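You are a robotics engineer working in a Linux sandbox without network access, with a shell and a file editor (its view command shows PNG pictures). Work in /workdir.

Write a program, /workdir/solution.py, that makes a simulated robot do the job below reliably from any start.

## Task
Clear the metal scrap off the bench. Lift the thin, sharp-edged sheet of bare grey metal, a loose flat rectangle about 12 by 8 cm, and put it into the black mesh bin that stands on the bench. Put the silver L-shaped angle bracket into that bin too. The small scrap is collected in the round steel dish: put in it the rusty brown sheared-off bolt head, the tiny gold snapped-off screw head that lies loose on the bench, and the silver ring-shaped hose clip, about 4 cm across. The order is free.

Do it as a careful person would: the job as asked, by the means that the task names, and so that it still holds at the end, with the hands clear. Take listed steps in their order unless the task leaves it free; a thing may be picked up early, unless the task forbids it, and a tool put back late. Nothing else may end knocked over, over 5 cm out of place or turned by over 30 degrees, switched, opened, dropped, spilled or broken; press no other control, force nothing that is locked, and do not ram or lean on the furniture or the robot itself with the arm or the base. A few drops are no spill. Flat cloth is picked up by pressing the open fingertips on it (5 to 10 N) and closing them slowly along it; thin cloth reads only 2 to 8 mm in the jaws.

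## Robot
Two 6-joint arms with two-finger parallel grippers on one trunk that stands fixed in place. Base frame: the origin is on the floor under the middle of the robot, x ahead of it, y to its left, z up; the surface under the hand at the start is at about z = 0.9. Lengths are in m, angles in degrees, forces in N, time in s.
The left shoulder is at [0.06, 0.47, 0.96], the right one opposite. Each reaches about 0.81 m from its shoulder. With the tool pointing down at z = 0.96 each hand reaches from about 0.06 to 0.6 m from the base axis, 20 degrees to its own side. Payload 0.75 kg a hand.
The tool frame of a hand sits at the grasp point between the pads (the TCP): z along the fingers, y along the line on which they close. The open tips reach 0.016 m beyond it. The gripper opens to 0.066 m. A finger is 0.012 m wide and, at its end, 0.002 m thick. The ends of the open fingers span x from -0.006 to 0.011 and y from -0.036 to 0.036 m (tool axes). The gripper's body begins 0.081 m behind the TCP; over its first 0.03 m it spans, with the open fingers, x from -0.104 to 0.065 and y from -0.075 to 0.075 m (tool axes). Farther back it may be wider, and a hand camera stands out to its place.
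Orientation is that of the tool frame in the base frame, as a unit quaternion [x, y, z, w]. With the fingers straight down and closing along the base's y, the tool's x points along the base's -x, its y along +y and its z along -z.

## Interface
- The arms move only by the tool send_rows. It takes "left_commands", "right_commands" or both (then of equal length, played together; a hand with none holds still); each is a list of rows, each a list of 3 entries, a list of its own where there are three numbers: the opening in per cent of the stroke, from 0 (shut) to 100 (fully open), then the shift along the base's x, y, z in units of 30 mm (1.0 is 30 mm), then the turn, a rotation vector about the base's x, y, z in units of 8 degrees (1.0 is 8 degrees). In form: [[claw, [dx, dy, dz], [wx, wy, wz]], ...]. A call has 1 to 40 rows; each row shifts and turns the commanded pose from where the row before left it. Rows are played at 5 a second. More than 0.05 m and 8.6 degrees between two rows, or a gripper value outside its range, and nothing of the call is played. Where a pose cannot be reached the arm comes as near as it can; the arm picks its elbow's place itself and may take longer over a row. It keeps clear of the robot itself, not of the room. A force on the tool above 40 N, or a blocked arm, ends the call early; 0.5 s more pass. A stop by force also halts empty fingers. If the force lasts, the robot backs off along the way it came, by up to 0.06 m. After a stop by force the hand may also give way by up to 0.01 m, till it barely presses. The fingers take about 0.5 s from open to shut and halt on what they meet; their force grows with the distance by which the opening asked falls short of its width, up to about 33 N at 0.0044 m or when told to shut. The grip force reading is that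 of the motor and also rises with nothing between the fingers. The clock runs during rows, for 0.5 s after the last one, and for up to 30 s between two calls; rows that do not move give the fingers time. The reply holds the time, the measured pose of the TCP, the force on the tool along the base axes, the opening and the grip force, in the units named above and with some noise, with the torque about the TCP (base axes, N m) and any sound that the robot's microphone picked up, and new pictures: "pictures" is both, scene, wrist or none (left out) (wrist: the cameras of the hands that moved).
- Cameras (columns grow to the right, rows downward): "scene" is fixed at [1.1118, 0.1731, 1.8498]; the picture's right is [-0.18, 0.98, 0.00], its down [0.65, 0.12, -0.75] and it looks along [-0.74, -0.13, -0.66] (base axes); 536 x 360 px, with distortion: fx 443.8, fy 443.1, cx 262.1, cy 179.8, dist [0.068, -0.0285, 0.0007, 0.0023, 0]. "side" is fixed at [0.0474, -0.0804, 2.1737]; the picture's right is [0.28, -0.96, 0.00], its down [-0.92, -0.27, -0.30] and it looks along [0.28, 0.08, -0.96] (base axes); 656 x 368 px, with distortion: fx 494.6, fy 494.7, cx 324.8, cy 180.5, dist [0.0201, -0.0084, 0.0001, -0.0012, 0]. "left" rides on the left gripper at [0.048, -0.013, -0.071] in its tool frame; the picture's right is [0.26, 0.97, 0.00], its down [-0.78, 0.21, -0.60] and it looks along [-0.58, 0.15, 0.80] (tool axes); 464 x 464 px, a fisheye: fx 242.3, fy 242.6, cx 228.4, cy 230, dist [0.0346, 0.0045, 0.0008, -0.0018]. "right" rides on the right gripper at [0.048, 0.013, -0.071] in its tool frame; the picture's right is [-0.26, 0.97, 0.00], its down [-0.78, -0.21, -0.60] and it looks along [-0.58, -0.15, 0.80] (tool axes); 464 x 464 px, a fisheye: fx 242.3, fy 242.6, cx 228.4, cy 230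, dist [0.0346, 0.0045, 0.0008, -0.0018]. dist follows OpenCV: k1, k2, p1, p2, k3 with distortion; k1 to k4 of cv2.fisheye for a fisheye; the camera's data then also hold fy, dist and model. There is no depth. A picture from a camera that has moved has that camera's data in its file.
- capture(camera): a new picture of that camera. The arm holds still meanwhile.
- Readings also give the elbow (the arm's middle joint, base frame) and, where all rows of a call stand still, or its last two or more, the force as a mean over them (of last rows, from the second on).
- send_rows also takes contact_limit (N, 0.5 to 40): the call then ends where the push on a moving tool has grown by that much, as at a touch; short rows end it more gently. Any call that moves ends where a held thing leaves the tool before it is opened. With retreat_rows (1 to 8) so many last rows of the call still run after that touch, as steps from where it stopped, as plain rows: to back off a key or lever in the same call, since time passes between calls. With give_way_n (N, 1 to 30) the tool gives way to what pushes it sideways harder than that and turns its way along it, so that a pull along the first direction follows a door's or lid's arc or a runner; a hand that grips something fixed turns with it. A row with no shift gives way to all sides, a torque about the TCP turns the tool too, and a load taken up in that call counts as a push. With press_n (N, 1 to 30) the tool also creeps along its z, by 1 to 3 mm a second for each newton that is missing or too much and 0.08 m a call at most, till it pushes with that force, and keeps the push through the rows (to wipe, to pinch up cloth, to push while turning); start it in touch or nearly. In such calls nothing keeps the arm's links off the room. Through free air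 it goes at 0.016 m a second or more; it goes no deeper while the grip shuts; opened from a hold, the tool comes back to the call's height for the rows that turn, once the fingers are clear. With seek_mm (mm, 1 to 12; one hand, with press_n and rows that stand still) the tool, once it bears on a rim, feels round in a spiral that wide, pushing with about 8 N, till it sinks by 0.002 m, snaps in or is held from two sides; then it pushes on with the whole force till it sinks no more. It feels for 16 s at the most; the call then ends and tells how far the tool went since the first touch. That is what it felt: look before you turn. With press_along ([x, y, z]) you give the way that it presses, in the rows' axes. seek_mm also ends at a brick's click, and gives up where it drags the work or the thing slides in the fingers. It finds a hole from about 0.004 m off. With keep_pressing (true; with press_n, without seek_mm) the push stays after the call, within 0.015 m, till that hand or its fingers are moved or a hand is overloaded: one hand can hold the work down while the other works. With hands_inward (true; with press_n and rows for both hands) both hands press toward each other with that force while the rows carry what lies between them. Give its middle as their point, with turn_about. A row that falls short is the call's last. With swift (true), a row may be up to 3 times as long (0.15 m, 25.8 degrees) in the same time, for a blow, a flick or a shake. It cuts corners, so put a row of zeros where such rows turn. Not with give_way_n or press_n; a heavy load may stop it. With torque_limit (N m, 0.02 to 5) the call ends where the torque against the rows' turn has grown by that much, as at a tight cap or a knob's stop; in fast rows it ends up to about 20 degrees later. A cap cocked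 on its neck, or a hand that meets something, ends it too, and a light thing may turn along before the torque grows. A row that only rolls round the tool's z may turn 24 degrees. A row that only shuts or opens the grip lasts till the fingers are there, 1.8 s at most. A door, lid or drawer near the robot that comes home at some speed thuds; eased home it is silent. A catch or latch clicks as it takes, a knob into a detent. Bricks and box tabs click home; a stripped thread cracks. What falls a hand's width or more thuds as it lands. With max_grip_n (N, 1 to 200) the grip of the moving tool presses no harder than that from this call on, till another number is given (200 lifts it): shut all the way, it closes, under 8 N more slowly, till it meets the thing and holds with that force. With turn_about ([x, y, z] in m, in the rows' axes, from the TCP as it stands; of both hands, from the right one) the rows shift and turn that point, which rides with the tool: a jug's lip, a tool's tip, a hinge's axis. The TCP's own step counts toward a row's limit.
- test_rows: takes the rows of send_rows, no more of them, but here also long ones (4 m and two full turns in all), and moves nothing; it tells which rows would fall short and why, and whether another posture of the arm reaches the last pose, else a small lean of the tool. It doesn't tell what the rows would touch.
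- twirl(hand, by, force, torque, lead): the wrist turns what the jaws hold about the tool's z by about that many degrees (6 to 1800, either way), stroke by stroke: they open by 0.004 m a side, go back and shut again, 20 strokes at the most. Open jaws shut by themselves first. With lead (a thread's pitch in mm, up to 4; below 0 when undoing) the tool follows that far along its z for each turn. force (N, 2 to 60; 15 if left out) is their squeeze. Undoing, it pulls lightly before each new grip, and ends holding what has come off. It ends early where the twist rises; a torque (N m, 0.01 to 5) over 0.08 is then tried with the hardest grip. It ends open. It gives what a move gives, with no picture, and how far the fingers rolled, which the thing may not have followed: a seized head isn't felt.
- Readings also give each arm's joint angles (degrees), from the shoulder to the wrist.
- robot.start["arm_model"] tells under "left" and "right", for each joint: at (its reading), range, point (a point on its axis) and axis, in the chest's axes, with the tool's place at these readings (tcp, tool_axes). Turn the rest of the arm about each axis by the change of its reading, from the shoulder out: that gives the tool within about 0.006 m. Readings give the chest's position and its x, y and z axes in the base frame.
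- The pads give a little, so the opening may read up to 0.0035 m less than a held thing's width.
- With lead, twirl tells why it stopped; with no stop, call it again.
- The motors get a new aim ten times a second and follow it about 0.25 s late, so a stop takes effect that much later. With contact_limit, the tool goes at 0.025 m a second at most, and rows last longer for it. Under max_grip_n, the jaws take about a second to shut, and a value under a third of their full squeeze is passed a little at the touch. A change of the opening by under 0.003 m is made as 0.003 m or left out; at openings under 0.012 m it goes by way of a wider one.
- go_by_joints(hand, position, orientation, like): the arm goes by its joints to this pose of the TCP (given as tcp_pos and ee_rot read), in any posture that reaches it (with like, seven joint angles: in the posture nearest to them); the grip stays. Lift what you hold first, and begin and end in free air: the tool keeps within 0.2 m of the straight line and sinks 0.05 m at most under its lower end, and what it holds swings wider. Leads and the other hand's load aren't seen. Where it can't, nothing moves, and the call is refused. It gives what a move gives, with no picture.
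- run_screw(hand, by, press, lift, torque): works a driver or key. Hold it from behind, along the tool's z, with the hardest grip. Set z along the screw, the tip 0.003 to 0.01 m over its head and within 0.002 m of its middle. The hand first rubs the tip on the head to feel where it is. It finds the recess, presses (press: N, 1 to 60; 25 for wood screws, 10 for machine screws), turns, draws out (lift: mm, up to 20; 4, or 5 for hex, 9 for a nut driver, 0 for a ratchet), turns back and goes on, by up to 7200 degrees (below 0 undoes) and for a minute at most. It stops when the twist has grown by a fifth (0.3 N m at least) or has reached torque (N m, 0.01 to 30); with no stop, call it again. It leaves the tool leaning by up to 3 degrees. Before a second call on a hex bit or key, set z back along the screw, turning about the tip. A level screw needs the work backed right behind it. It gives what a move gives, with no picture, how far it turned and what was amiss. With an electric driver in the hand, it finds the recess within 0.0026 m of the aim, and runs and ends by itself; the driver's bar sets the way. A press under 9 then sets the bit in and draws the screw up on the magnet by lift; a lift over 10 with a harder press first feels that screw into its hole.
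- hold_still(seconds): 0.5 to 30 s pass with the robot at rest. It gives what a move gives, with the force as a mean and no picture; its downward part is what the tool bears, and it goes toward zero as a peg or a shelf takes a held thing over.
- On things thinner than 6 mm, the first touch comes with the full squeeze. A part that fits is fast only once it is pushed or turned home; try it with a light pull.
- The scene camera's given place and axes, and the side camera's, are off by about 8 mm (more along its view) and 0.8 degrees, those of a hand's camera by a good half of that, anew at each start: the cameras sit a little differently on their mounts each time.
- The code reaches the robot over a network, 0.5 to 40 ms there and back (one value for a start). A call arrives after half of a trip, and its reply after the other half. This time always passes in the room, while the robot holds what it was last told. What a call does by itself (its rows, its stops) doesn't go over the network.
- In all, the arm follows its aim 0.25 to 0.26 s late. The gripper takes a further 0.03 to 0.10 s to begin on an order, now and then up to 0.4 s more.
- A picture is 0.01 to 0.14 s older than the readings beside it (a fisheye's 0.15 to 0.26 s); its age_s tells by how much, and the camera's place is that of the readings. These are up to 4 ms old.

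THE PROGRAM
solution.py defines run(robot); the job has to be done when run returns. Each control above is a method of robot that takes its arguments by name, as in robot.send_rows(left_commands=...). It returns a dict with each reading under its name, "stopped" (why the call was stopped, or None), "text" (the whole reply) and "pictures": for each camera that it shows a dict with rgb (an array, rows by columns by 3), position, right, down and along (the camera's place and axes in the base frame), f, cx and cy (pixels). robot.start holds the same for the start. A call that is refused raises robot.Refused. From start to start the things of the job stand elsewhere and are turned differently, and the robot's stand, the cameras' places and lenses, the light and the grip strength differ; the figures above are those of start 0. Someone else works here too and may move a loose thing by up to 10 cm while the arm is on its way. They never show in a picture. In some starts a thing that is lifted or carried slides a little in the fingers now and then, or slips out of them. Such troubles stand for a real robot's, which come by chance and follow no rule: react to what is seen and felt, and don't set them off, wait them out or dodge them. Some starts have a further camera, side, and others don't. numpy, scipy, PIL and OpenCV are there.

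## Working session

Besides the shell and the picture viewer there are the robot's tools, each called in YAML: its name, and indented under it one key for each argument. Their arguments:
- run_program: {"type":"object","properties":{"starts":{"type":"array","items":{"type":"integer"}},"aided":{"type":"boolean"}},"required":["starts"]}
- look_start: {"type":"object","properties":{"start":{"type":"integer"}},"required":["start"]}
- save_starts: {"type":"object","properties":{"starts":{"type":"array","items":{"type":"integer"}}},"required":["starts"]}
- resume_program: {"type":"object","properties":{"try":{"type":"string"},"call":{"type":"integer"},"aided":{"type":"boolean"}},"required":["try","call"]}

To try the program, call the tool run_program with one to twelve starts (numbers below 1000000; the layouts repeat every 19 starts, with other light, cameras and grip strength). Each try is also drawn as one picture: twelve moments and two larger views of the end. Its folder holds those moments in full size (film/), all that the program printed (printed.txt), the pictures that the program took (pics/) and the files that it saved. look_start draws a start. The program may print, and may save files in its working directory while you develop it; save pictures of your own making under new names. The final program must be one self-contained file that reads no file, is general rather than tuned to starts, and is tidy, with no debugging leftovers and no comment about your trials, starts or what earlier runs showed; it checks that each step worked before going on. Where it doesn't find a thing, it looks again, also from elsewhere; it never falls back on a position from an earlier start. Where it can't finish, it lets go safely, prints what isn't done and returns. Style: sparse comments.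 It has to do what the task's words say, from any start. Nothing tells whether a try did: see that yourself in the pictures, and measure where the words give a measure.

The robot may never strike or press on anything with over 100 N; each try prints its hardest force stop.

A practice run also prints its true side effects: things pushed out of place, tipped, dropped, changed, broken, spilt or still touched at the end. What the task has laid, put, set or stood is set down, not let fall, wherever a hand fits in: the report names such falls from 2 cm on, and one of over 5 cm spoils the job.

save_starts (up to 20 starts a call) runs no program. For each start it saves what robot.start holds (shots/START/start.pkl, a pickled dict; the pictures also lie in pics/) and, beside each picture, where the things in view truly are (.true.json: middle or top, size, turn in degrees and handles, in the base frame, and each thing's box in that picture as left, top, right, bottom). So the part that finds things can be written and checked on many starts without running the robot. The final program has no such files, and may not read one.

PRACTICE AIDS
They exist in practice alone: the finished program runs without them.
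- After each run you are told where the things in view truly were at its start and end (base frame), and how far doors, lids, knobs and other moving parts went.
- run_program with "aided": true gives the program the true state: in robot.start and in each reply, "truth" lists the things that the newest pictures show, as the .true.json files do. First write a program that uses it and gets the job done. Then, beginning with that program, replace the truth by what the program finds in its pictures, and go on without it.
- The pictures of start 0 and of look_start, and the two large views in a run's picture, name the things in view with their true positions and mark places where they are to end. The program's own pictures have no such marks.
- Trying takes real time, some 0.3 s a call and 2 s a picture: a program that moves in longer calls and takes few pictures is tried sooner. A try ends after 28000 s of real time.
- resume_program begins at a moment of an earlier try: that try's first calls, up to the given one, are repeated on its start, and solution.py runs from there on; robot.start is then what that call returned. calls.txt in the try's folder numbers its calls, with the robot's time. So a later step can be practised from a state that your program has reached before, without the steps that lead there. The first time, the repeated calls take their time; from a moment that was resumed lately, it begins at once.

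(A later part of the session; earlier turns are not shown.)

```bash
cd /workdir; cat src/e_job.py
```

```text
# ---------------------------------------------------------------- the job

HOVER = 0.075
CARRY = 0.08
JAW_OPENING = {"clip": STROKE, "bolt": 0.036, "screw": 0.032, "bracket": STROKE}
HELD_WIDTH = {"clip": (0.0385, 0.053), "bolt": (0.005, 0.019), "screw": (0.001, 0.014), "bracket": (0.0008, 0.04),
              "sheet": (0.0008, 0.007)}
DISH_SPOTS = {"clip": (0.018, 0.0), "bolt": (0.031, 140.0), "screw": (0.031, -140.0)}
SHEET_INSET = 0.016
WRIST_GIVE = 0.005
PINCH_PITCH, PINCH_HEIGHT, PINCH_OPENING, PINCH_OFF_SHOULDER = 12.0, 0.016, 0.046, 0.29
PINCH_LIFTS = [0.0, -0.008, 0.008]
PINCH_WAY = np.array([[0.01, 0, 0], [-0.075, 0, 0], [-0.075, 0, 0.06], [0, 0, 0.07], [0.04, 0, 0.07]])
LEANS = [0, -10, 10, -20, 20, -30, 28, -40]
AHEAD = np.array([1.0, 0.0, 0.0])


def upright_poses(leans):
    heading, lean = grid(np.arange(0, 360, 7.5), leans).T
    return heading, lean, tool_frame(heading, lean)


def lean_cost(lean):
    """Leaning is awkward, most so where it brings the camera down to a grazing view."""
    return (lean / np.where(lean > 0, 13, 20)) ** 2


def tcp_over(xy, rot, floor=BENCH):
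    """The TCP that has the lowest part of the fingertips on the floor at that place."""
    tilt = -rot[..., 2, 0]
    bite = (0.001 + 0.004 * np.clip(3 * tilt, -1, 1))[..., None] * rot[..., 0] + (TIP - 0.003) * rot[..., 2]
    return at(xy - bite[..., :2], floor - TIP * rot[..., 2, 2] + 0.007 * np.abs(tilt))


def ways_to_hold(name, seen):
    """Places to pinch a thing from above: point, closing direction, height of the fingertips and a cost."""
    if name != "bracket":
        return [(seen.xy, seen.yaw + 90, 0.0, 0)]
    table = {"flat": [([0.0015, 0, 0.03], [1, 0, 0], 0.016, 0), ([0.0015, 0, 0.03], [0, 1, 0], 0.016, 3)],
             "on edge": [([0.0015, 0, 0.025], [1, 0, 0], 0.01, 0), ([0.025, 0, 0.0015], [0, 0, 1], 0.01, 0)],
             "tent": [([0, 0, 0], [0, 1, 0], 0.01, 0)]}[seen.lie]
    ends = [bracket_points(np.array([point, np.add(point, way)]), seen.lie, seen.xy, seen.yaw)
            for point, way, *_ in table]
    return [(a[:2], float(bearing(b - a)), *hold[2:]) for (a, b), hold in zip(ends, table)]


def bracket_balls(seen):
    pts = [[0.0015, y, d][::s] for s in (1, -1) for y in (-0.009, 0.009) for d in (0.008, 0.025, 0.042)]
    return np.c_[bracket_points(np.array(pts), seen.lie, seen.xy, seen.yaw), np.full(len(pts), 0.013)]


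def sheet_load(rot, inset=SHEET_INSET, yaw=90.0):
    """Balls over the pinched sheet, in the tool's frame."""
    ahead, left = (grid(np.linspace(-0.05, 0.05, 5), [-0.03, 0, 0.03]) @ turn(2, yaw)[:2, :2].T).T
    return np.c_[left * rot[1, 0], 0 * left, ahead + inset + 0.015, np.full(len(left), 0.016)]


def holds(arm, name):
    return arm.width > 0.8 * HELD_WIDTH[name][0]


def check_hold(arm, name):
    if not holds(arm, name):
        raise Setback("the %s slipped out of the fingers" % name)


class Grasp:
    def __init__(self, arm, cost, pos, rot, hold=0):
        self.arm, self.cost, self.pos, self.rot, self.hold = arm, cost, pos, rot, hold


class Job:
    def __init__(self, robot):
        self.robot, self.room = robot, Room()
        self.arms = Arm(robot, "left", self.room), Arm(robot, "right", self.room)
        self.arms[0].other, self.arms[1].other = self.arms[::-1]
        self.scout = Scout(robot, self.room, self.arms)
        self.done, self.dropped, self.misses = set(), {}, {name: [] for name in FINDERS}
        self.failed_pinches, self.spots_taken = 0, {}

    # -- choosing poses

    def shunned(self, name, arms, rot):
        """Extra cost of poses like those that have failed on this thing."""
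        return sum(4 * (norm(turn_between(g.rot, rot)) < 35) + 1.5 for g in self.misses[name] if g.arm in arms)

    def grasp_for(self, arm, name, seen, margin):
        """The arm's best way to take a thing from above."""
        heading, lean, rot = upright_poses(LEANS)
        opening, options = JAW_OPENING[name], []
        for hold, (xy, closing, height, penalty) in enumerate(ways_to_hold(name, seen)):
            pos = tcp_over(xy, rot, BENCH + height)
            skew = np.abs(wrap(heading + 90 - closing, 180))
            cost = penalty + lean_cost(lean) + arm.rate(pos, rot, opening, skip=(name,), margin=margin)
            cost += 0.5 * arm.rate(pos + HOVER * UP, rot, skip=(name,), margin=margin)
            cost += arm.turn_cost(rot) + self.shunned(name, [arm], rot)
            cost += 6 * ramp(self.room.edge + 0.015 - pos[:, 0] + np.abs(rot[:, 0, 1]) * opening / 2, 0, 0.015)
            if name == "clip":
                cost += np.where(skew < 40, (skew / 30) ** 2, 15)
            if name == "bracket":
                cost += np.where(skew < 16, (skew / 6) ** 2, np.inf)
            i = np.argmin(cost)
            options.append(Grasp(arm, cost[i], pos[i], rot[i], hold))
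        return min(options, key=lambda grasp: grasp.cost)

    def setting_pose(self, arm, xy, floor, opening, load, leans, skip=()):
        heading, lean, rot = upright_poses(leans)
        pos = tcp_over(xy, rot, floor)
        cost = ((lean - leans[0]) / 16) ** 2 + arm.rate(pos, rot, opening, load, skip)
        cost += 0.5 * arm.rate(pos + HOVER * UP, rot, STROKE, load, skip)
        cost += arm.turn_cost(rot)
        i = np.argmin(cost)
        return Grasp(arm, cost[i], pos[i], rot[i])

    def dish_pose(self, arm, name):
        """The best way to set a thing on the dish's floor, beside what lies there already."""
        (radius, usual), options = DISH_SPOTS[name], []
        for swing in range(-135, 181, 45):
            spot = radius * toward(usual + swing)
            pose = self.setting_pose(arm, self.room.dish + spot, BENCH + DISH_FLOOR, JAW_OPENING[name], Arm.NO_LOAD,
                                     LEANS, ("dish", name))
            apart = min((norm(spot - place) - BULK[other][0] for other, place in self.spots_taken.items()), default=1)
            pose.cost += abs(swing) / 45 + 8 * ramp(BULK[name][0] - apart, -0.008, 0.002)
            options.append(pose)
        return min(options, key=lambda pose: pose.cost)

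    def bin_poses(self, arm, load):
        """The pose to come in from, above the rim, and the deepest safe pose to let go; None if there is none."""
        centre, rim = self.room.bin, BENCH + BIN_HEIGHT
        lean, swing, short, z, slant = grid(np.arange(10, 71, 10), [-24, -12, 0, 12, 24], np.arange(-0.02, 0.11, 0.015),
                                            rim + np.arange(-0.12, 0.1, 0.015), [0, 1]).T
        heading = arm.heading_to(centre) + swing
        pos, rot = at(centre - short[:, None] * toward(heading), z), tool_frame(heading, lean)
        balls = pos[:, None] + load[:, :3] @ np.swapaxes(rot, -1, -2)
        inside = (norm(balls[..., :2] - centre) + load[:, 3]).max(-1) < BIN_RIM - 0.028
        way = UP - slant[:, None] * rot[..., 2]
        climb_out = np.maximum(rim + 0.05 - (balls[..., 2] - load[:, 3]).min(-1), 0.0)
        entry = pos + way * (climb_out / way[:, 2])[:, None]
        pos, rot, entry = pos[inside], rot[inside], entry[inside]
        cost = (pos[:, 2] - rim) / 0.025
        for t in np.linspace(0, 1, 5):
            cost += arm.rate(pos + t * (entry - pos), rot, 0.04, load, margin=0.03) / 5
        i = np.argmin(cost)
        return (entry[i], pos[i], rot[i]) if np.isfinite(cost[i]) else None

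    def delivers(self, arm, name):
        if name in DISH_SPOTS:
            return np.isfinite(self.dish_pose(arm, name).cost)
        if len(arm.load):
            load = arm.load
        elif name == "sheet":
            load = sheet_load(self.pinch_pose(arm, 0.0)[1], SHEET_INSET + 0.01) + [0, 0, 0, 0.004]
        else:
            load = np.c_[0.035 * circle(6), np.tile([0.015, 0.018], (6, 1))]
        return self.bin_poses(arm, load) is not None

    def choose_grasp(self, name):
        """The best grasp of either hand; it comes close to the bin only for a thing that lies at its foot."""
        seen, delivering = self.scout.leads[name], [arm for arm in self.arms if self.delivers(arm, name)]
        if not delivering:
            raise Blocked("no hand gets to where the %s belongs" % name)
        for margin in (0.018, 0.005, -0.008):
            grasp = min((self.grasp_for(arm, name, seen, margin) for arm in self.arms),
                        key=lambda grasp: grasp.cost + 12 * (grasp.arm not in delivering))
            if np.isfinite(grasp.cost):
                return grasp
        self.scout.misleads[name].append(seen.xy)
        self.scout.lose(name, seen.xy)
        raise Setback("no hand gets at the %s" % name)

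    # -- taking from above

    def look_from(self, pose, name, above=HOVER):
        self.misses[name].append(pose)
        pose.arm.go(pose.pos + above * UP, pose.rot)
        seen = self.scout.steady(pose.arm, name)
        self.misses[name].pop()
        return seen

    def hover(self, name):
        """Brings a hand over the thing, as often as its place or the best way to it changes."""
        grasp = self.choose_grasp(name)
        for _ in range(5):
            arm = grasp.arm
            LOG("hover", name, arm.side, round(grasp.cost, 1), grasp.pos.round(3), np.degrees(np.arccos(-grasp.rot[2, 2])).round(), bearing(-grasp.rot[:, 0]).round(), grasp.hold)
            self.look_from(grasp, name)
            self.scout.bin_moved()
            there, grasp = grasp, self.choose_grasp(name)
            if (grasp.arm is arm and norm(grasp.pos - there.pos) < 0.025
                    and norm(turn_between(there.rot, grasp.rot)) < 25):
                break
        return grasp

    def aim_at(self, grasp, name, floor=BENCH):
        """Corrects the grasp's place by a new picture; tells whether the thing still showed there."""
        arm, before = grasp.arm, self.scout.leads[name]
        view = self.scout.hand_view(arm)
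        view.pos = view.pos + (BENCH - floor) * UP
        seen = self.scout.spot(view, name, before.xy, 0.04)
        LOG("aim", name, arm.pos.round(4), seen and (seen.xy.round(4), round(seen.quality, 2), round(seen.yaw)))
        if seen is None or seen.lie != before.lie:
            return False
        (xy, closing, *_), (old_xy, old_closing, *_) = (ways_to_hold(name, s)[grasp.hold] for s in (seen, before))
        if norm(xy - old_xy) > 0.02 or name == "bracket" and abs(wrap(closing - old_closing, 180)) > 15:
            return False
        self.scout.set_lead(name, seen)
        grasp.pos = at(tcp_over(xy, grasp.rot), grasp.pos[2])
        return True

    def touch_down(self, grasp, name):
        """Sets the fingertips on the bench round a small thing, anew if a picture shows them off its middle."""
        arm = grasp.arm
        arm.sink(grasp.pos + 0.022 * UP)
        self.aim_at(grasp, name)
        for tries_left in (2, 1, 0):
            if not arm.feel(-UP, grasp.pos):
                raise Setback("the fingers felt no bench under the %s" % name)
            self.aim_at(grasp, name, BENCH + arm.pos[2] - grasp.pos[2])
            miss = at(grasp.pos - arm.pos, 0.0) @ arm.rot
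            LOG("miss", (miss * 1e3).round(1))
            if not tries_left or np.all(np.abs(miss[:2]) < [0.004, 0.006]):
                break
            arm.rise(grasp.pos[2] + 0.035)
            arm.sink(grasp.pos + 0.022 * UP)

    def take(self, name):
        grasp = self.hover(name)
        arm = grasp.arm
        self.misses[name].append(grasp)
        arm.jaws(JAW_OPENING[name])
        arm.go(grasp.pos + 0.045 * UP, grasp.rot)
        if not (self.aim_at(grasp, name) or self.aim_at(grasp, name)):
            raise Setback("the %s is no longer under the hand" % name)
        if name == "bracket":
            for height in (0.025, 0.008, 0.0, 0.0):
                arm.sink(grasp.pos + height * UP)
        else:
            self.touch_down(grasp, name)
        self.grip(arm, name, self.load_of(arm, name))
        arm.rise(grasp.pos[2] + CARRY)
        check_hold(arm, name)
        self.misses[name].pop()
        return arm

    def load_of(self, arm, name):
        seen = self.scout.leads[name]
        if name == "bracket":
            balls = bracket_balls(seen)
        else:
            radius = max(BULK[name][0] - 0.006, 0.0)
            balls = np.c_[at(seen.xy + radius * circle(8), BENCH + 0.006), np.full(8, 0.006)]
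        return np.c_[(balls[:, :3] - arm.pos) @ arm.rot, balls[:, 3]]

    def grip(self, arm, name, load):
        """Closes gently, so that a thing caught askew isn't squeezed out, and only then with the whole force."""
        arm.shut(gently=True)
        LOG("gentle", arm.width, arm.force)
        low, high = HELD_WIDTH[name]
        if not low < arm.width < high:
            raise Setback("the jaws missed the %s" % name)
        arm.shut(gently=False)
        LOG("grip", name, arm.width, arm.force)
        check_hold(arm, name)
        arm.load, arm.taken_at = load, (arm.pos.copy(), arm.aim_rot)
        self.scout.set_lead(name, None)
        self.dropped.pop(name, None)

    # -- putting away

    def set_down(self, arm, name, pos):
        """Lowers the held thing till it touches, and lets go."""
        arm.sink(pos + 0.024 * UP)
        arm.feel(-UP, pos, early=0.018)
        check_hold(arm, name)
        arm.load = Arm.NO_LOAD
        self.let_go(arm, pos[2] + HOVER)

    def let_go(self, arm, height):
        """Opens a little and draws the hand up; a level hand first backs out from the bench's edge."""
        arm.jaws(arm.width + 0.014)
        if arm.rot[2, 2] > -0.5:
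            arm.shift((self.room.edge - 0.085 - arm.pos[0]) * AHEAD)
        arm.rise(height)
        arm.jaws(STROKE)

    def over_dish(self, arm, name):
        """Brings the hand over the thing's spot in the dish and sees that the dish stands still there."""
        for _ in range(6):
            pose = self.dish_pose(arm, name)
            if not np.isfinite(pose.cost):
                raise Setback("the %s hand can't reach the dish" % arm.side)
            arm.travel(pose.pos + (CARRY - DISH_FLOOR) * UP, pose.rot)
            seen = find_dish(self.scout.hand_view(arm), self.room.dish, 0.14)
            LOG("dish", arm.pos.round(3), seen and (seen.xy.round(4), round(seen.quality, 2)))
            if seen is None:
                self.scout.recover_dish(arm)
                continue
            change = seen.xy - self.room.dish
            self.scout.dish_doubt = 1.0
            self.scout.note_dish(seen)
            if norm(change) < 0.004:
                return pose.pos + at(change, 0.0)
        raise Setback("the dish was not found standing still")

    def in_dish(self, arm, name):
        view = self.scout.hand_view(arm)
        self.scout.note_dish(find_dish(view, self.room.dish, 0.14))
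        seen = self.scout.spot(view, name, self.room.dish, DISH_RIM - 0.006 - BULK[name][0], BENCH + DISH_FLOOR)
        LOG("in dish", name, seen and ((seen.xy - self.room.dish).round(3), round(seen.quality, 2)))
        return seen is not None

    def look_into_dish(self, name):
        """Whether the thing lies in the dish, as seen from up to three sides."""
        heading, lean, back = grid(np.arange(0, 360, 7.5), [0, 15], [0.02, 0.05, 0.08]).T
        rot, cost = tool_frame(heading, lean), 40 * back
        for _ in range(3):
            pos = at(self.room.dish - back[:, None] * toward(heading), BENCH + 0.1)
            floor = at(self.room.dish + 0.045 * circle(12), BENCH + DISH_FLOOR)
            arm, pos, chosen = self.scout.vantage(self.arms, pos, rot, floor, cost)
            cost += 8 * (norm(turn_between(chosen, rot)) < 50)
            arm.go(pos, chosen)
            if self.in_dish(arm, name):
                return True
        return False

    def rule_out_bench(self, name, near):
        """Makes sure that a thing whose arrival was neither seen nor heard doesn't lie on the bench."""
        self.scout.lose(name, near)
        self.scout.search([name], 4)
        if self.scout.sees(name):
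            raise Setback("the %s lies on the bench again" % name)

    def put_in_dish(self, arm, name):
        pos = self.over_dish(arm, name)
        self.set_down(arm, name, pos)
        self.spots_taken[name] = pos[:2] - self.room.dish
        if not (self.in_dish(arm, name) or self.look_into_dish(name)):
            self.rule_out_bench(name, self.room.dish)

    def put_in_bin(self, arm, name):
        self.scout.bin_moved()
        for _ in range(4):
            poses = self.bin_poses(arm, arm.load)
            if poses is None:
                raise Setback("the %s hand can't reach into the bin" % arm.side)
            entry, low, rot = poses
            arm.travel(entry + 0.01 * UP, rot)
            arm.settle(entry, 0.006, 2)
            LOG("bin", entry.round(3), low.round(3), np.degrees(np.arccos(-rot[2, 2])).round(), self.room.bin.round(3))
            if not self.scout.bin_moved():
                break
        else:
            raise Setback("the bin was not found standing still")
        for part in (0.5, 1.0):
            arm.shift(part * (low - arm.pos))
        check_hold(arm, name)
        LOG("release", (arm.pos - low).round(3), arm.gaps(arm.inverse(arm.pos, arm.rot)[0]).round(3))
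        arm.load = Arm.NO_LOAD
        arm.jaws(0.04)
        landed = arm.heard
        for part in (0.5, 1.0):
            arm.shift(part * (entry - arm.pos))
        arm.jaws(STROKE)
        if not landed:
            self.rule_out_bench(name, self.room.bin)

    def hand_over(self, arm, name):
        """Sets the thing down where the other hand can take it."""
        room, sheet = self.room, self.scout.leads.get("sheet")
        spots = grid(np.arange(room.edge + 0.06, 0.5, 0.03), np.arange(-0.3, 0.31, 0.03))
        free = np.minimum(room.low_gap(at(spots, BENCH)), room.bin_gap(at(spots, BENCH)) - 0.03) > 0.06
        if sheet is not None:
            free &= norm(spots - sheet.xy) > 0.12
        taken_pos, taken_rot = arm.taken_at
        lean = math.degrees(math.atan2(-taken_rot[2, 0], -taken_rot[2, 2]))
        leans, options = [lean] if name == "bracket" else [lean, 0, 10, 20], []
        for xy in spots[free]:
            mine = self.setting_pose(arm, xy, BENCH, JAW_OPENING[name], arm.load, leans)
            theirs = self.setting_pose(arm.other, xy, BENCH, STROKE, Arm.NO_LOAD, [0, 10, 20])
            options.append((mine.cost + 2 * theirs.cost, mine))
        cost, pose = min(options, key=lambda option: option[0], default=(np.inf, None))
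        if not np.isfinite(cost):
            raise Blocked("there is no place to pass the %s on" % name)
        pos = at(pose.pos, taken_pos[2])
        LOG("hand over", name, pos.round(3), round(cost, 1))
        arm.travel(pos + CARRY * UP, pose.rot)
        self.set_down(arm, name, pos)
        self.scout.lose(name, pos)
        self.scout.scan(arm, self.scout.hand_view(arm), [name])

    # -- the sheet

    def pinch_pose(self, arm, y):
        """The hand nearly level before the bench's edge, one finger over the other."""
        rot = tool_frame(0.0, 90 - PINCH_PITCH, -90.0 if arm.side == "right" else 90.0)
        return np.array([self.room.edge - 0.01, y, BENCH + PINCH_HEIGHT]), rot

    def pinch_cost(self, arm, y, sheet):
        """How awkward it is to slide the sheet to that place on the edge and to lift it off there."""
        pos, rot = self.pinch_pose(arm, y)
        costs = arm.rate(pos + PINCH_WAY, np.tile(rot, (len(PINCH_WAY), 1, 1)), load=sheet_load(rot), margin=0.025)
        costs[-1] = min(costs[-1], 40)
        stops = [sheet.xy, np.array([self.room.edge + 0.052, y]), np.array([self.room.edge + 0.028, y])]
        drags = sum(self.drag_pose(a, b).cost for a, b in zip(stops, stops[1:]))
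        return costs.mean() + drags / 2 + abs(y - sheet.xy[1]) / 0.06

    def choose_pinch(self, sheet):
        options = [(self.pinch_cost(arm, y, sheet), arm, y) for arm in self.arms if self.delivers(arm, "sheet")
                   for y in arm.shoulder[1] - np.sign(arm.shoulder[1]) * np.arange(PINCH_OFF_SHOULDER, 0.55, 0.02)]
        cost, arm, y = min(options, key=lambda option: option[0], default=(np.inf, None, None))
        if not np.isfinite(cost):
            raise Blocked("there is no way to take the sheet")
        return arm, y

    def drag_pose(self, start, end):
        heading, lean, rot = upright_poses(LEANS[:6])
        options = []
        for arm in self.arms:
            cost = 2 * lean_cost(lean) + sum(arm.rate(tcp_over(xy, rot) + h * UP, rot, 0.0, margin=0.025)
                                             for xy in np.linspace(start, end, 3) for h in (0.003, HOVER)) / 3
            cost += self.shunned("sheet", [arm], rot)
            i = np.argmin(cost)
            options.append(Grasp(arm, cost[i], tcp_over(start, rot[i]), rot[i]))
        return min(options, key=lambda grasp: grasp.cost)

    def view_sheet(self):
        """The sheet and the x of the bench's edge before it, both from one picture taken from above."""
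        sheet, edge = self.scout.leads["sheet"], self.room.edge
        heading, lean, x, y, z = grid(np.arange(-90, 91, 15), [-20, -10, 0, 10, 20], np.arange(0, 0.13, 0.03),
                                      [-0.04, 0, 0.04], [0.13, 0.17]).T
        pts = np.vstack([sheet_outline(np.array([[*sheet.xy, 1, sheet.yaw]]), -0.01)[0],
                         at(grid([edge - 0.02, edge + 0.02], sheet.xy[1] + np.linspace(-0.15, 0.15, 15)), BENCH)])
        rot = tool_frame(heading, lean)
        cost = (heading / 60) ** 2 + 20 * z + self.shunned("sheet", self.arms, rot)
        arm, pos, rot = self.scout.vantage(self.arms, np.c_[edge + x, sheet.xy[1] + y, BENCH + z], rot, pts, cost)
        sheet, view = self.look_from(Grasp(arm, 0.0, pos, rot), "sheet", 0.0)
        edge, _, quality = find_edge(view, sheet.xy[1], 0.17, (edge - 0.05, edge + 0.05))
        LOG("sheet", arm.side, sheet.xy.round(4), round(edge, 4), round(quality, 2), round(self.room.edge, 4))
        return sheet, edge if quality > 0.4 else None

    def drag_sheet(self, start, end):
        """Presses the shut fingertips on the sheet and slides it."""
        press = np.array([0.012, 0.0]) if end[0] < self.room.edge + 0.04 else np.zeros(2)
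        pose = self.drag_pose(start + press, end + press)
        if not np.isfinite(pose.cost):
            raise Setback("no hand can slide the sheet")
        arm = pose.arm
        seen, _ = self.look_from(pose, "sheet")
        if norm(seen.xy - start) > 0.03:
            return
        arm.jaws(0.0)
        pos = tcp_over(seen.xy + press, pose.rot, BENCH + 0.003)
        arm.sink(pos + 0.022 * UP)
        if not arm.feel(-UP, pos):
            raise Setback("the fingers felt no sheet")
        view = self.scout.hand_view(arm)
        LOG("under", np.nanmean(around(view, view.grey, arm.pos[:2], arm.pos[2] - TIP, (0.012, 0.02))).round(2), middling(around(view, view.grey, arm.pos[:2], arm.pos[2] - TIP, (0.012, 0.02))))
        if middling(around(view, view.grey, arm.pos[:2], arm.pos[2] - TIP, (0.012, 0.02))) < 0.3:
            raise Setback("the sheet is no longer under the hand")
        arm.shift(-0.005 * UP)
        goal, slack = arm.pos[:2] + (end - start) * (1 + WRIST_GIVE / norm(end - start)), arm.aim - arm.pos
        for _ in range(12):
            left = goal - arm.pos[:2]
            LOG("drag", (left * 1e3).round(1), arm.force, round((arm.aim - arm.pos)[2] * 1e3, 1))
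            if abs(left[0]) < 0.0015 and abs(left[1]) < 0.01:
                break
            arm.shift(at(left * min(0.75, 0.05 / norm(left)), 0.0), 0.008)
        arm.shift(at(slack - (arm.aim - arm.pos), 0.0))
        LOG("eased", ((goal - arm.pos[:2]) * 1e3).round(1), arm.force)
        arm.rise(pos[2] + 0.05)
        arm.jaws(STROKE)
        seen.xy = seen.xy + end - start

    def take_sheet(self):
        """Slides the sheet part way over the bench's edge and pinches it there by its faces."""
        arm, y = self.choose_pinch(self.scout.leads["sheet"])
        LOG("pinch at", arm.side, round(y, 3))
        for _ in range(7):
            sheet, edge = self.view_sheet()
            inset = sheet.xy[0] - (self.room.edge if edge is None else edge)
            if edge is not None and inset < SHEET_INSET + 0.008 and abs(sheet.xy[1] - y) < 0.03:
                break
            last_leg = edge is not None and inset < 0.075 and abs(sheet.xy[1] - y) < 0.025
            goal = [sheet.xy[0] - inset + SHEET_INSET, sheet.xy[1]] if last_leg else [sheet.xy[0] - inset + 0.052, y]
            self.drag_sheet(sheet.xy, np.array(goal))
        else:
            raise Setback("the sheet would not slide to the edge")
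        pos, rot = self.pinch_pose(arm, sheet.xy[1])
        pos[2] += PINCH_LIFTS[self.failed_pinches % len(PINCH_LIFTS)]
        arm.go(pos - 0.075 * AHEAD + 0.05 * UP, rot)
        self.failed_pinches += 1
        arm.jaws(PINCH_OPENING)
        arm.shift(-0.04 * UP)
        arm.settle(pos - 0.06 * AHEAD, 0.003, 5)
        self.scout.hand_view(arm)  #dbg
        if not arm.feel(AHEAD, pos, 0.035, 0.035):
            raise Setback("the lower finger did not find the bench's edge")
        arm.settle(arm.pos - 0.006 * AHEAD, 0.002, 3)
        self.scout.hand_view(arm)  #dbg
        self.grip(arm, "sheet", sheet_load(rot, inset, sheet.yaw))
        self.failed_pinches -= 1
        self.scout.hand_view(arm)  #dbg
        arm.rise(BENCH + 0.04)
        inward = 0.04 * (AHEAD + UP)
        roomy = arm.gaps(arm.inverse(arm.pos + inward, rot)[0])[0] > 0.025
        arm.shift(inward if roomy else 0.04 * UP)
        check_hold(arm, "sheet")
        return arm

    # -- the whole

    def recover(self, name):
        """Leaves both hands empty, open and clear of the bench."""
        for arm in self.arms:
            if len(arm.load) and holds(arm, name):
                pos, rot = arm.taken_at
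                arm.travel(pos + CARRY * UP, rot)
                self.set_down(arm, name, pos)
                self.scout.lose(name, pos)
            elif len(arm.load):
                self.dropped[name] = arm.pos + arm.rot @ arm.load[:, :3].mean(0)
                arm.load = Arm.NO_LOAD
                self.scout.lose(name, arm.pos)
            if arm.pos[2] < BENCH + HOVER:
                self.let_go(arm, BENCH + HOVER)
            if arm.claw < 100:
                arm.jaws(STROKE)

    def fell_in(self, name):
        """Whether a thing that slipped out of the fingers and isn't on the bench has landed where it belongs."""
        spot = self.dropped.get(name)
        if spot is None or self.scout.sees(name):
            return False
        if name in DISH_SPOTS:
            return norm(spot[:2] - self.room.dish) < DISH_RIM + 0.1 and self.look_into_dish(name)
        return norm(spot[:2] - self.room.bin) < BIN_RIM + 0.04 and spot[2] > BENCH + BIN_HEIGHT - 0.15

    def clear(self, name):
        """One try at putting a thing where it belongs."""
        self.scout.search([name])
        if not self.fell_in(name):
            if self.scout.leads[name] is None or self.room.bin is None or self.room.dish is None:
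                raise Setback("the %s or its container was not found" % name)
            arm = self.take_sheet() if name == "sheet" else self.take(name)
            if name != "sheet" and not self.delivers(arm, name):
                self.hand_over(arm, name)
                return
            (self.put_in_dish if name in DISH_SPOTS else self.put_in_bin)(arm, name)
        self.scout.set_lead(name, None)
        self.done.add(name)

    def work(self):
        attempt(self.scout.begin)
        attempt(self.scout.search, FINDERS)
        for name in list(FINDERS) * 2:
            for _ in range(4):
                setback = name not in self.done and attempt(self.clear, name)
                if setback:
                    attempt(self.recover, name)
                if isinstance(setback, Blocked):
                    break
        for arm in self.arms:
            attempt(arm.park)


def attempt(step, *args):
    """Runs a step and gives back what went wrong, if anything did."""
    try:
        step(*args)
    except Exception as setback:
        LOG("" if isinstance(setback, Setback) else "CRASH " + __import__("traceback").format_exc())
        print("Setback: %s." % setback)
        return setback
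    return None


def run(robot):
    job = Job(robot)
    with np.errstate(invalid="ignore"):
        job.work()
    missing = [name for name in FINDERS if name not in job.done]
    print("Not done: " + ", ".join(missing) if missing else "All the scrap is cleared.")
```

```bash
cd /workdir; cat src/a_geom.py src/b_see.py
```

```text
"""Clears the metal scrap off the bench: sheet and bracket into the bin, small parts into the dish."""
import copy
import itertools
import math

import cv2
import numpy as np
from scipy import ndimage, optimize
from scipy.spatial.transform import Rotation

BENCH = 0.9
TIP = 0.016
STAND_TOP, STAND_FRONT = 0.833, 0.185
BIN_FOOT, BIN_RIM, BIN_HEIGHT, BIN_BAND = 0.109, 0.127, 0.287, 0.028
DISH_RIM, DISH_HEIGHT, DISH_FLOOR = 0.072, 0.042, 0.014
SHEET = np.array([0.12, 0.08])
LEG, LEG_WIDTH = 0.05, 0.035
CLIP_RADIUS = 0.0205
STROKE, REACH = 0.066, 0.72
HAND_EYE = np.array([0.048, 0.0, -0.071])
UP = np.array([0.0, 0.0, 1.0])


class Setback(Exception):
    """A step did not work out; the thing has to be looked for and tried again."""


class Blocked(Setback):
    """There is no room for a step; other things have to be cleared away first."""


def norm(v):
    return np.linalg.norm(v, axis=-1)


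def wrap(deg, period=360.0):
    return (deg + period / 2) % period - period / 2


def toward(deg):
    a = np.radians(deg)
    return np.stack([np.cos(a), np.sin(a)], -1)


def bearing(v):
    return np.degrees(np.arctan2(v[..., 1], v[..., 0]))


def at(xy, z):
    xy = np.asarray(xy, float)[..., :2]
    return np.concatenate([xy, np.broadcast_to(z, xy.shape[:-1])[..., None]], -1)


def turn(axis, deg):
    """Rotation matrices about the x (0), y (1) or z (2) axis."""
    a = np.radians(deg)
    i, j = (axis + 1) % 3, (axis + 2) % 3
    m = np.zeros(np.shape(a) + (3, 3))
    m[..., axis, axis] = 1
    m[..., i, i] = m[..., j, j] = np.cos(a)
    m[..., j, i], m[..., i, j] = np.sin(a), -np.sin(a)
    return m


def turn_between(old, new):
    return np.degrees(Rotation.from_matrix(new @ old.T).as_rotvec())


def tool_frame(heading, lean=0.0, roll=0.0):
    """Fingers down, then leaning to point along the heading, then rolled about their own axis."""
    return turn(2, heading) @ turn(1, 180.0 - lean) @ turn(2, roll)


def grid(*axes):
    return np.stack(np.meshgrid(*axes, indexing="ij"), -1).reshape(-1, len(axes))


def circle(count):
    return toward(np.arange(count) * 360.0 / count)


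# ---------------------------------------------------------------- pictures

WOOD_TINT = np.array([0.19, 0.28])
OUT_OF_VIEW = -1000.0
FINGER = np.array([[x * s, y, z] for s in (-1, 1) for x, y, z in (
    (0.008, 0, 0.017), (0.008, 0.004, 0.017), (0.026, 0, -0.04), (0.022, 0.026, -0.03),
    (0.02, 0, -0.075), (0.02, 0.04, -0.075))])
FINGER_CORNER = np.array([[0.0075, -STROKE / 2, TIP], [0.0075, STROKE / 2, TIP]])


class Camera:
    def __init__(self, picture):
        self.pos = np.array(picture["position"], float)
        u, _, vt = np.linalg.svd(np.array([picture["right"], picture["down"], picture["along"]], float).T)
        self.axes = u @ vt
        self.focus = np.array([picture["f"], picture.get("fy", picture["f"])], float)
        self.middle = np.array([picture["cx"], picture["cy"]], float)
        self.dist = np.r_[picture.get("dist", []), np.zeros(5)][:5]
        self.fisheye = picture.get("model") == "fisheye"

    def project(self, pts):
        x, y, z = np.moveaxis((pts - self.pos) @ self.axes, -1, 0)
        k = self.dist
        if self.fisheye:
            r = np.hypot(x, y) + 1e-9
            t = np.arctan2(r, z)
            t2 = t * t
            s = t * (1 + t2 * (k[0] + t2 * (k[1] + t2 * (k[2] + t2 * k[3])))) / r
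            plane, seen = np.stack([x * s, y * s], -1), t < 1.5
        else:
            x, y = x / np.maximum(z, 1e-3), y / np.maximum(z, 1e-3)
            r2 = np.minimum(x * x + y * y, 2.0)
            s = 1 + r2 * (k[0] + r2 * (k[1] + r2 * k[4]))
            plane = np.stack([x * s + 2 * k[2] * x * y + k[3] * (r2 + 2 * x * x),
                              y * s + 2 * k[3] * x * y + k[2] * (r2 + 2 * y * y)], -1)
            seen = r2 < 1.5
        return np.where(seen[..., None], plane * self.focus + self.middle, OUT_OF_VIEW)


class View(Camera):
    """A picture as maps of how it differs from the bench's wood: light, grey, gold, metal and black."""

    def __init__(self, picture, room, wood=None, hand=None, mount=np.zeros(3), balls=()):
        super().__init__(picture)
        self.room, self.hand = room, hand
        rgb = np.asarray(picture["rgb"], np.float32)[..., :3]
        hidden = np.zeros(rgb.shape[:2], np.uint8)
        if hand is not None:
            self.pos = self.pos + hand[1] @ mount
            self.hide_fingers(hidden, *hand)
        for centre, radius in balls:
            u, v = self.project(centre)
            cv2.circle(hidden, (int(u), int(v)), int(self.focus[0] * radius / norm(centre - self.pos)) + 2, 1, -1)
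        self.clear = (hidden == 0).astype(np.float32)
        soft = np.log(cv2.GaussianBlur(rgb, (0, 0), 0.8) + 4.0)
        self.light = np.log(cv2.GaussianBlur(rgb, (0, 0), 0.5).mean(-1) + 4.0)
        red, yellow = soft[..., 0] - soft[..., 1], soft[..., 1] - soft[..., 2]
        top = at(grid(np.arange(room.edge + 0.04, 0.7, 0.01), np.arange(-0.7, 0.7, 0.01)), BENCH)
        samples = np.stack([self.sample(m, top) for m in (red, yellow, self.light)], -1)
        samples = samples[np.isfinite(samples).all(-1)]
        self.wood = commonest_colour(samples) if wood is None else wood
        alike = samples[(np.abs(samples - self.wood) < [0.1, 0.1, 1.0]).all(-1)]
        wood = np.median(alike, 0) if len(alike) > 40 else self.wood
        self.light = self.light - np.float32(wood[2])
        red, yellow = red - np.float32(wood[0]), yellow - np.float32(wood[1])
        a, b = (WOOD_TINT / (WOOD_TINT @ WOOD_TINT)).tolist()
        self.tint = -(red * a + yellow * b)
        self.grey = ramp(self.tint, 0.25, 0.75)
        self.gold = yellow - red
        self.metal = self.grey * ramp(self.light, -0.55, -0.2)
        self.black = 0.6 * np.clip(self.tint, 0, 1) - self.light

    def hide_fingers(self, hidden, pos, rot, width):
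        rows, cols = np.indices(hidden.shape)
        hidden[np.hypot(cols - self.middle[0], rows - self.middle[1]) > 1.08 * self.focus[0]] = 1
        hidden[rows > self.middle[1] + 0.62 * self.focus[1]] = 1
        t = np.linspace(0, 1, 6)[:, None, None, None]
        hull = (FINGER[:, None] * t + FINGER[None] * (1 - t)).reshape(-1, 3) + [0, width / 2, 0]
        for side in (-1, 1):
            uv = self.project(pos + (hull * [1, side, 1]) @ rot.T)
            outline = cv2.convexHull(uv[uv[:, 0] > OUT_OF_VIEW].astype(np.int32))
            cv2.fillConvexPoly(hidden, outline, 1)
            cv2.polylines(hidden, [outline], True, 1, 5)

    def without(self, pts):
        """The same picture with the area that the points span left out."""
        view, uv = copy.copy(self), self.project(pts)
        outline = cv2.convexHull(uv[uv[:, 0] > OUT_OF_VIEW].astype(np.int32))
        view.clear = cv2.fillConvexPoly(self.clear.copy(), outline, 0)
        return view

    def sample(self, layer, pts):
        """The layer's values where the points show; NaN where they are hidden or out of the picture."""
        return self.lookup(layer, self.project(pts))

    def lookup(self, layer, uv):
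        count = uv[..., 0].size
        flat = np.resize(uv.reshape(-1, 2), (-(-count // 1024) * 1024, 2)).reshape(-1, 1024, 2).astype(np.float32)
        values, clear = (cv2.remap(m, flat, None, cv2.INTER_LINEAR) for m in (layer, self.clear))
        return np.where(clear > 0.99, values, np.nan).ravel()[:count].reshape(uv.shape[:-1])

    def brought_down(self, fit):
        """Where the line of sight to x, y and a height above the bench meets the bench."""
        height = self.pos[2] - BENCH
        return self.pos[:2] + (fit[:2] - self.pos[:2]) * height / (height - fit[2])

    def pixel_size(self, pts):
        """Rough length on the bench that one pixel covers there."""
        reach = norm(pts - self.pos)
        return reach / self.focus[0] * np.sqrt(reach / np.maximum(self.pos[2] - pts[..., 2], 0.01))


def commonest_colour(samples):
    """The colour of the bench's wood in this camera, whatever its cast."""
    light = samples[samples[:, 2] > np.percentile(samples[:, 2], 80) - 0.6]
    alike = norm(light[::len(light) // 100 + 1, None, :2] - light[:, :2]) < 0.05
    return np.median(light[alike[np.argmax(alike.sum(1))]], 0)


def ramp(values, low, high):
    return np.clip((values - low) / (high - low), 0, 1)


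def behind_bin(room, eye, pts):
    """Whether the line of sight to the points passes through the bin."""
    if room.bin is None:
        return np.zeros(pts.shape[:-1], bool)
    ray = pts - eye
    first = np.clip((eye[2] - BENCH - BIN_HEIGHT) / np.maximum(-ray[..., 2], 1e-6), 0, 1)
    t = np.clip(ray[..., :2] @ (room.bin - eye[:2]) / (norm(ray[..., :2]) ** 2 + 1e-9), first, 1)
    nearest = eye + t[..., None] * ray
    return norm(nearest[..., :2] - room.bin) < BIN_FOOT + (BIN_RIM - BIN_FOOT) * (nearest[..., 2] - BENCH) / BIN_HEIGHT


def mean_seen(values, least=0.5):
    """Mean over the last axis, discounted where less than the given share of it was seen."""
    seen = np.isfinite(values).sum(-1)
    return np.nansum(values, -1) / np.maximum(seen, least * values.shape[-1])


def climb(score, start, steps, rounds=4):
    """Pattern search; score takes rows of parameters."""
    best, steps = np.array(start, float), np.array(steps, float)
    moves = grid(*[(0, -1, 1) if s else (0,) for s in steps])
    for _ in range(rounds):
        for _ in range(8):
            values = score(best + moves * steps)
            pick = int(np.argmax(values))
            best = best + moves[pick] * steps
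            if pick == 0:
                break
        steps /= 2
    return best, float(values[pick])


def peaks(places, values, apart, count):
    order, chosen = np.argsort(-values), []
    while len(order) and len(chosen) < count:
        chosen.append(order[0])
        order = order[norm(places[order, :2] - places[order[0], :2]) > apart]
    return chosen


def area(near, span, step):
    ticks = np.arange(-span, span + step / 2, step)
    return np.asarray(near)[:2] + grid(ticks, ticks)


def camera_mount(picture, pos, rot, brightest):
    """How far the hand's camera sits from its given place, from where the open fingertips show."""
    cam = Camera(picture)
    corners = pos + FINGER_CORNER @ rot.T
    seen = []
    for corner in corners:
        here, middle, back = cam.project(np.array([corner, corners.mean(0), corner - 0.012 * rot[:, 0]]))
        outward = (middle - here) / norm(middle - here) + (here - back) / norm(here - back)
        patch = cv2.resize(cv2.getRectSubPix(brightest, (71, 71), tuple(here.tolist())), None, fx=3, fy=3)
        low, high = np.percentile(patch, [2, 75])
        if high < 2 * low + 10:
            return None
        labels, count = ndimage.label(patch < low + 0.4 * (high - low))
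        finger = np.argwhere(labels == 1 + np.argmax(np.bincount(labels.ravel())[1:]))[:, ::-1]
        seen.append(here + (finger[np.argsort(finger @ outward)[-5:]].mean(0) - 106) / 3)
    fit = optimize.least_squares(lambda d: (cam.project(corners - rot @ d) - seen).ravel(), np.zeros(3), x_scale=0.001)
    return fit.x if np.abs(fit.fun).max() < 4 and norm(fit.x) < 0.025 else None
```

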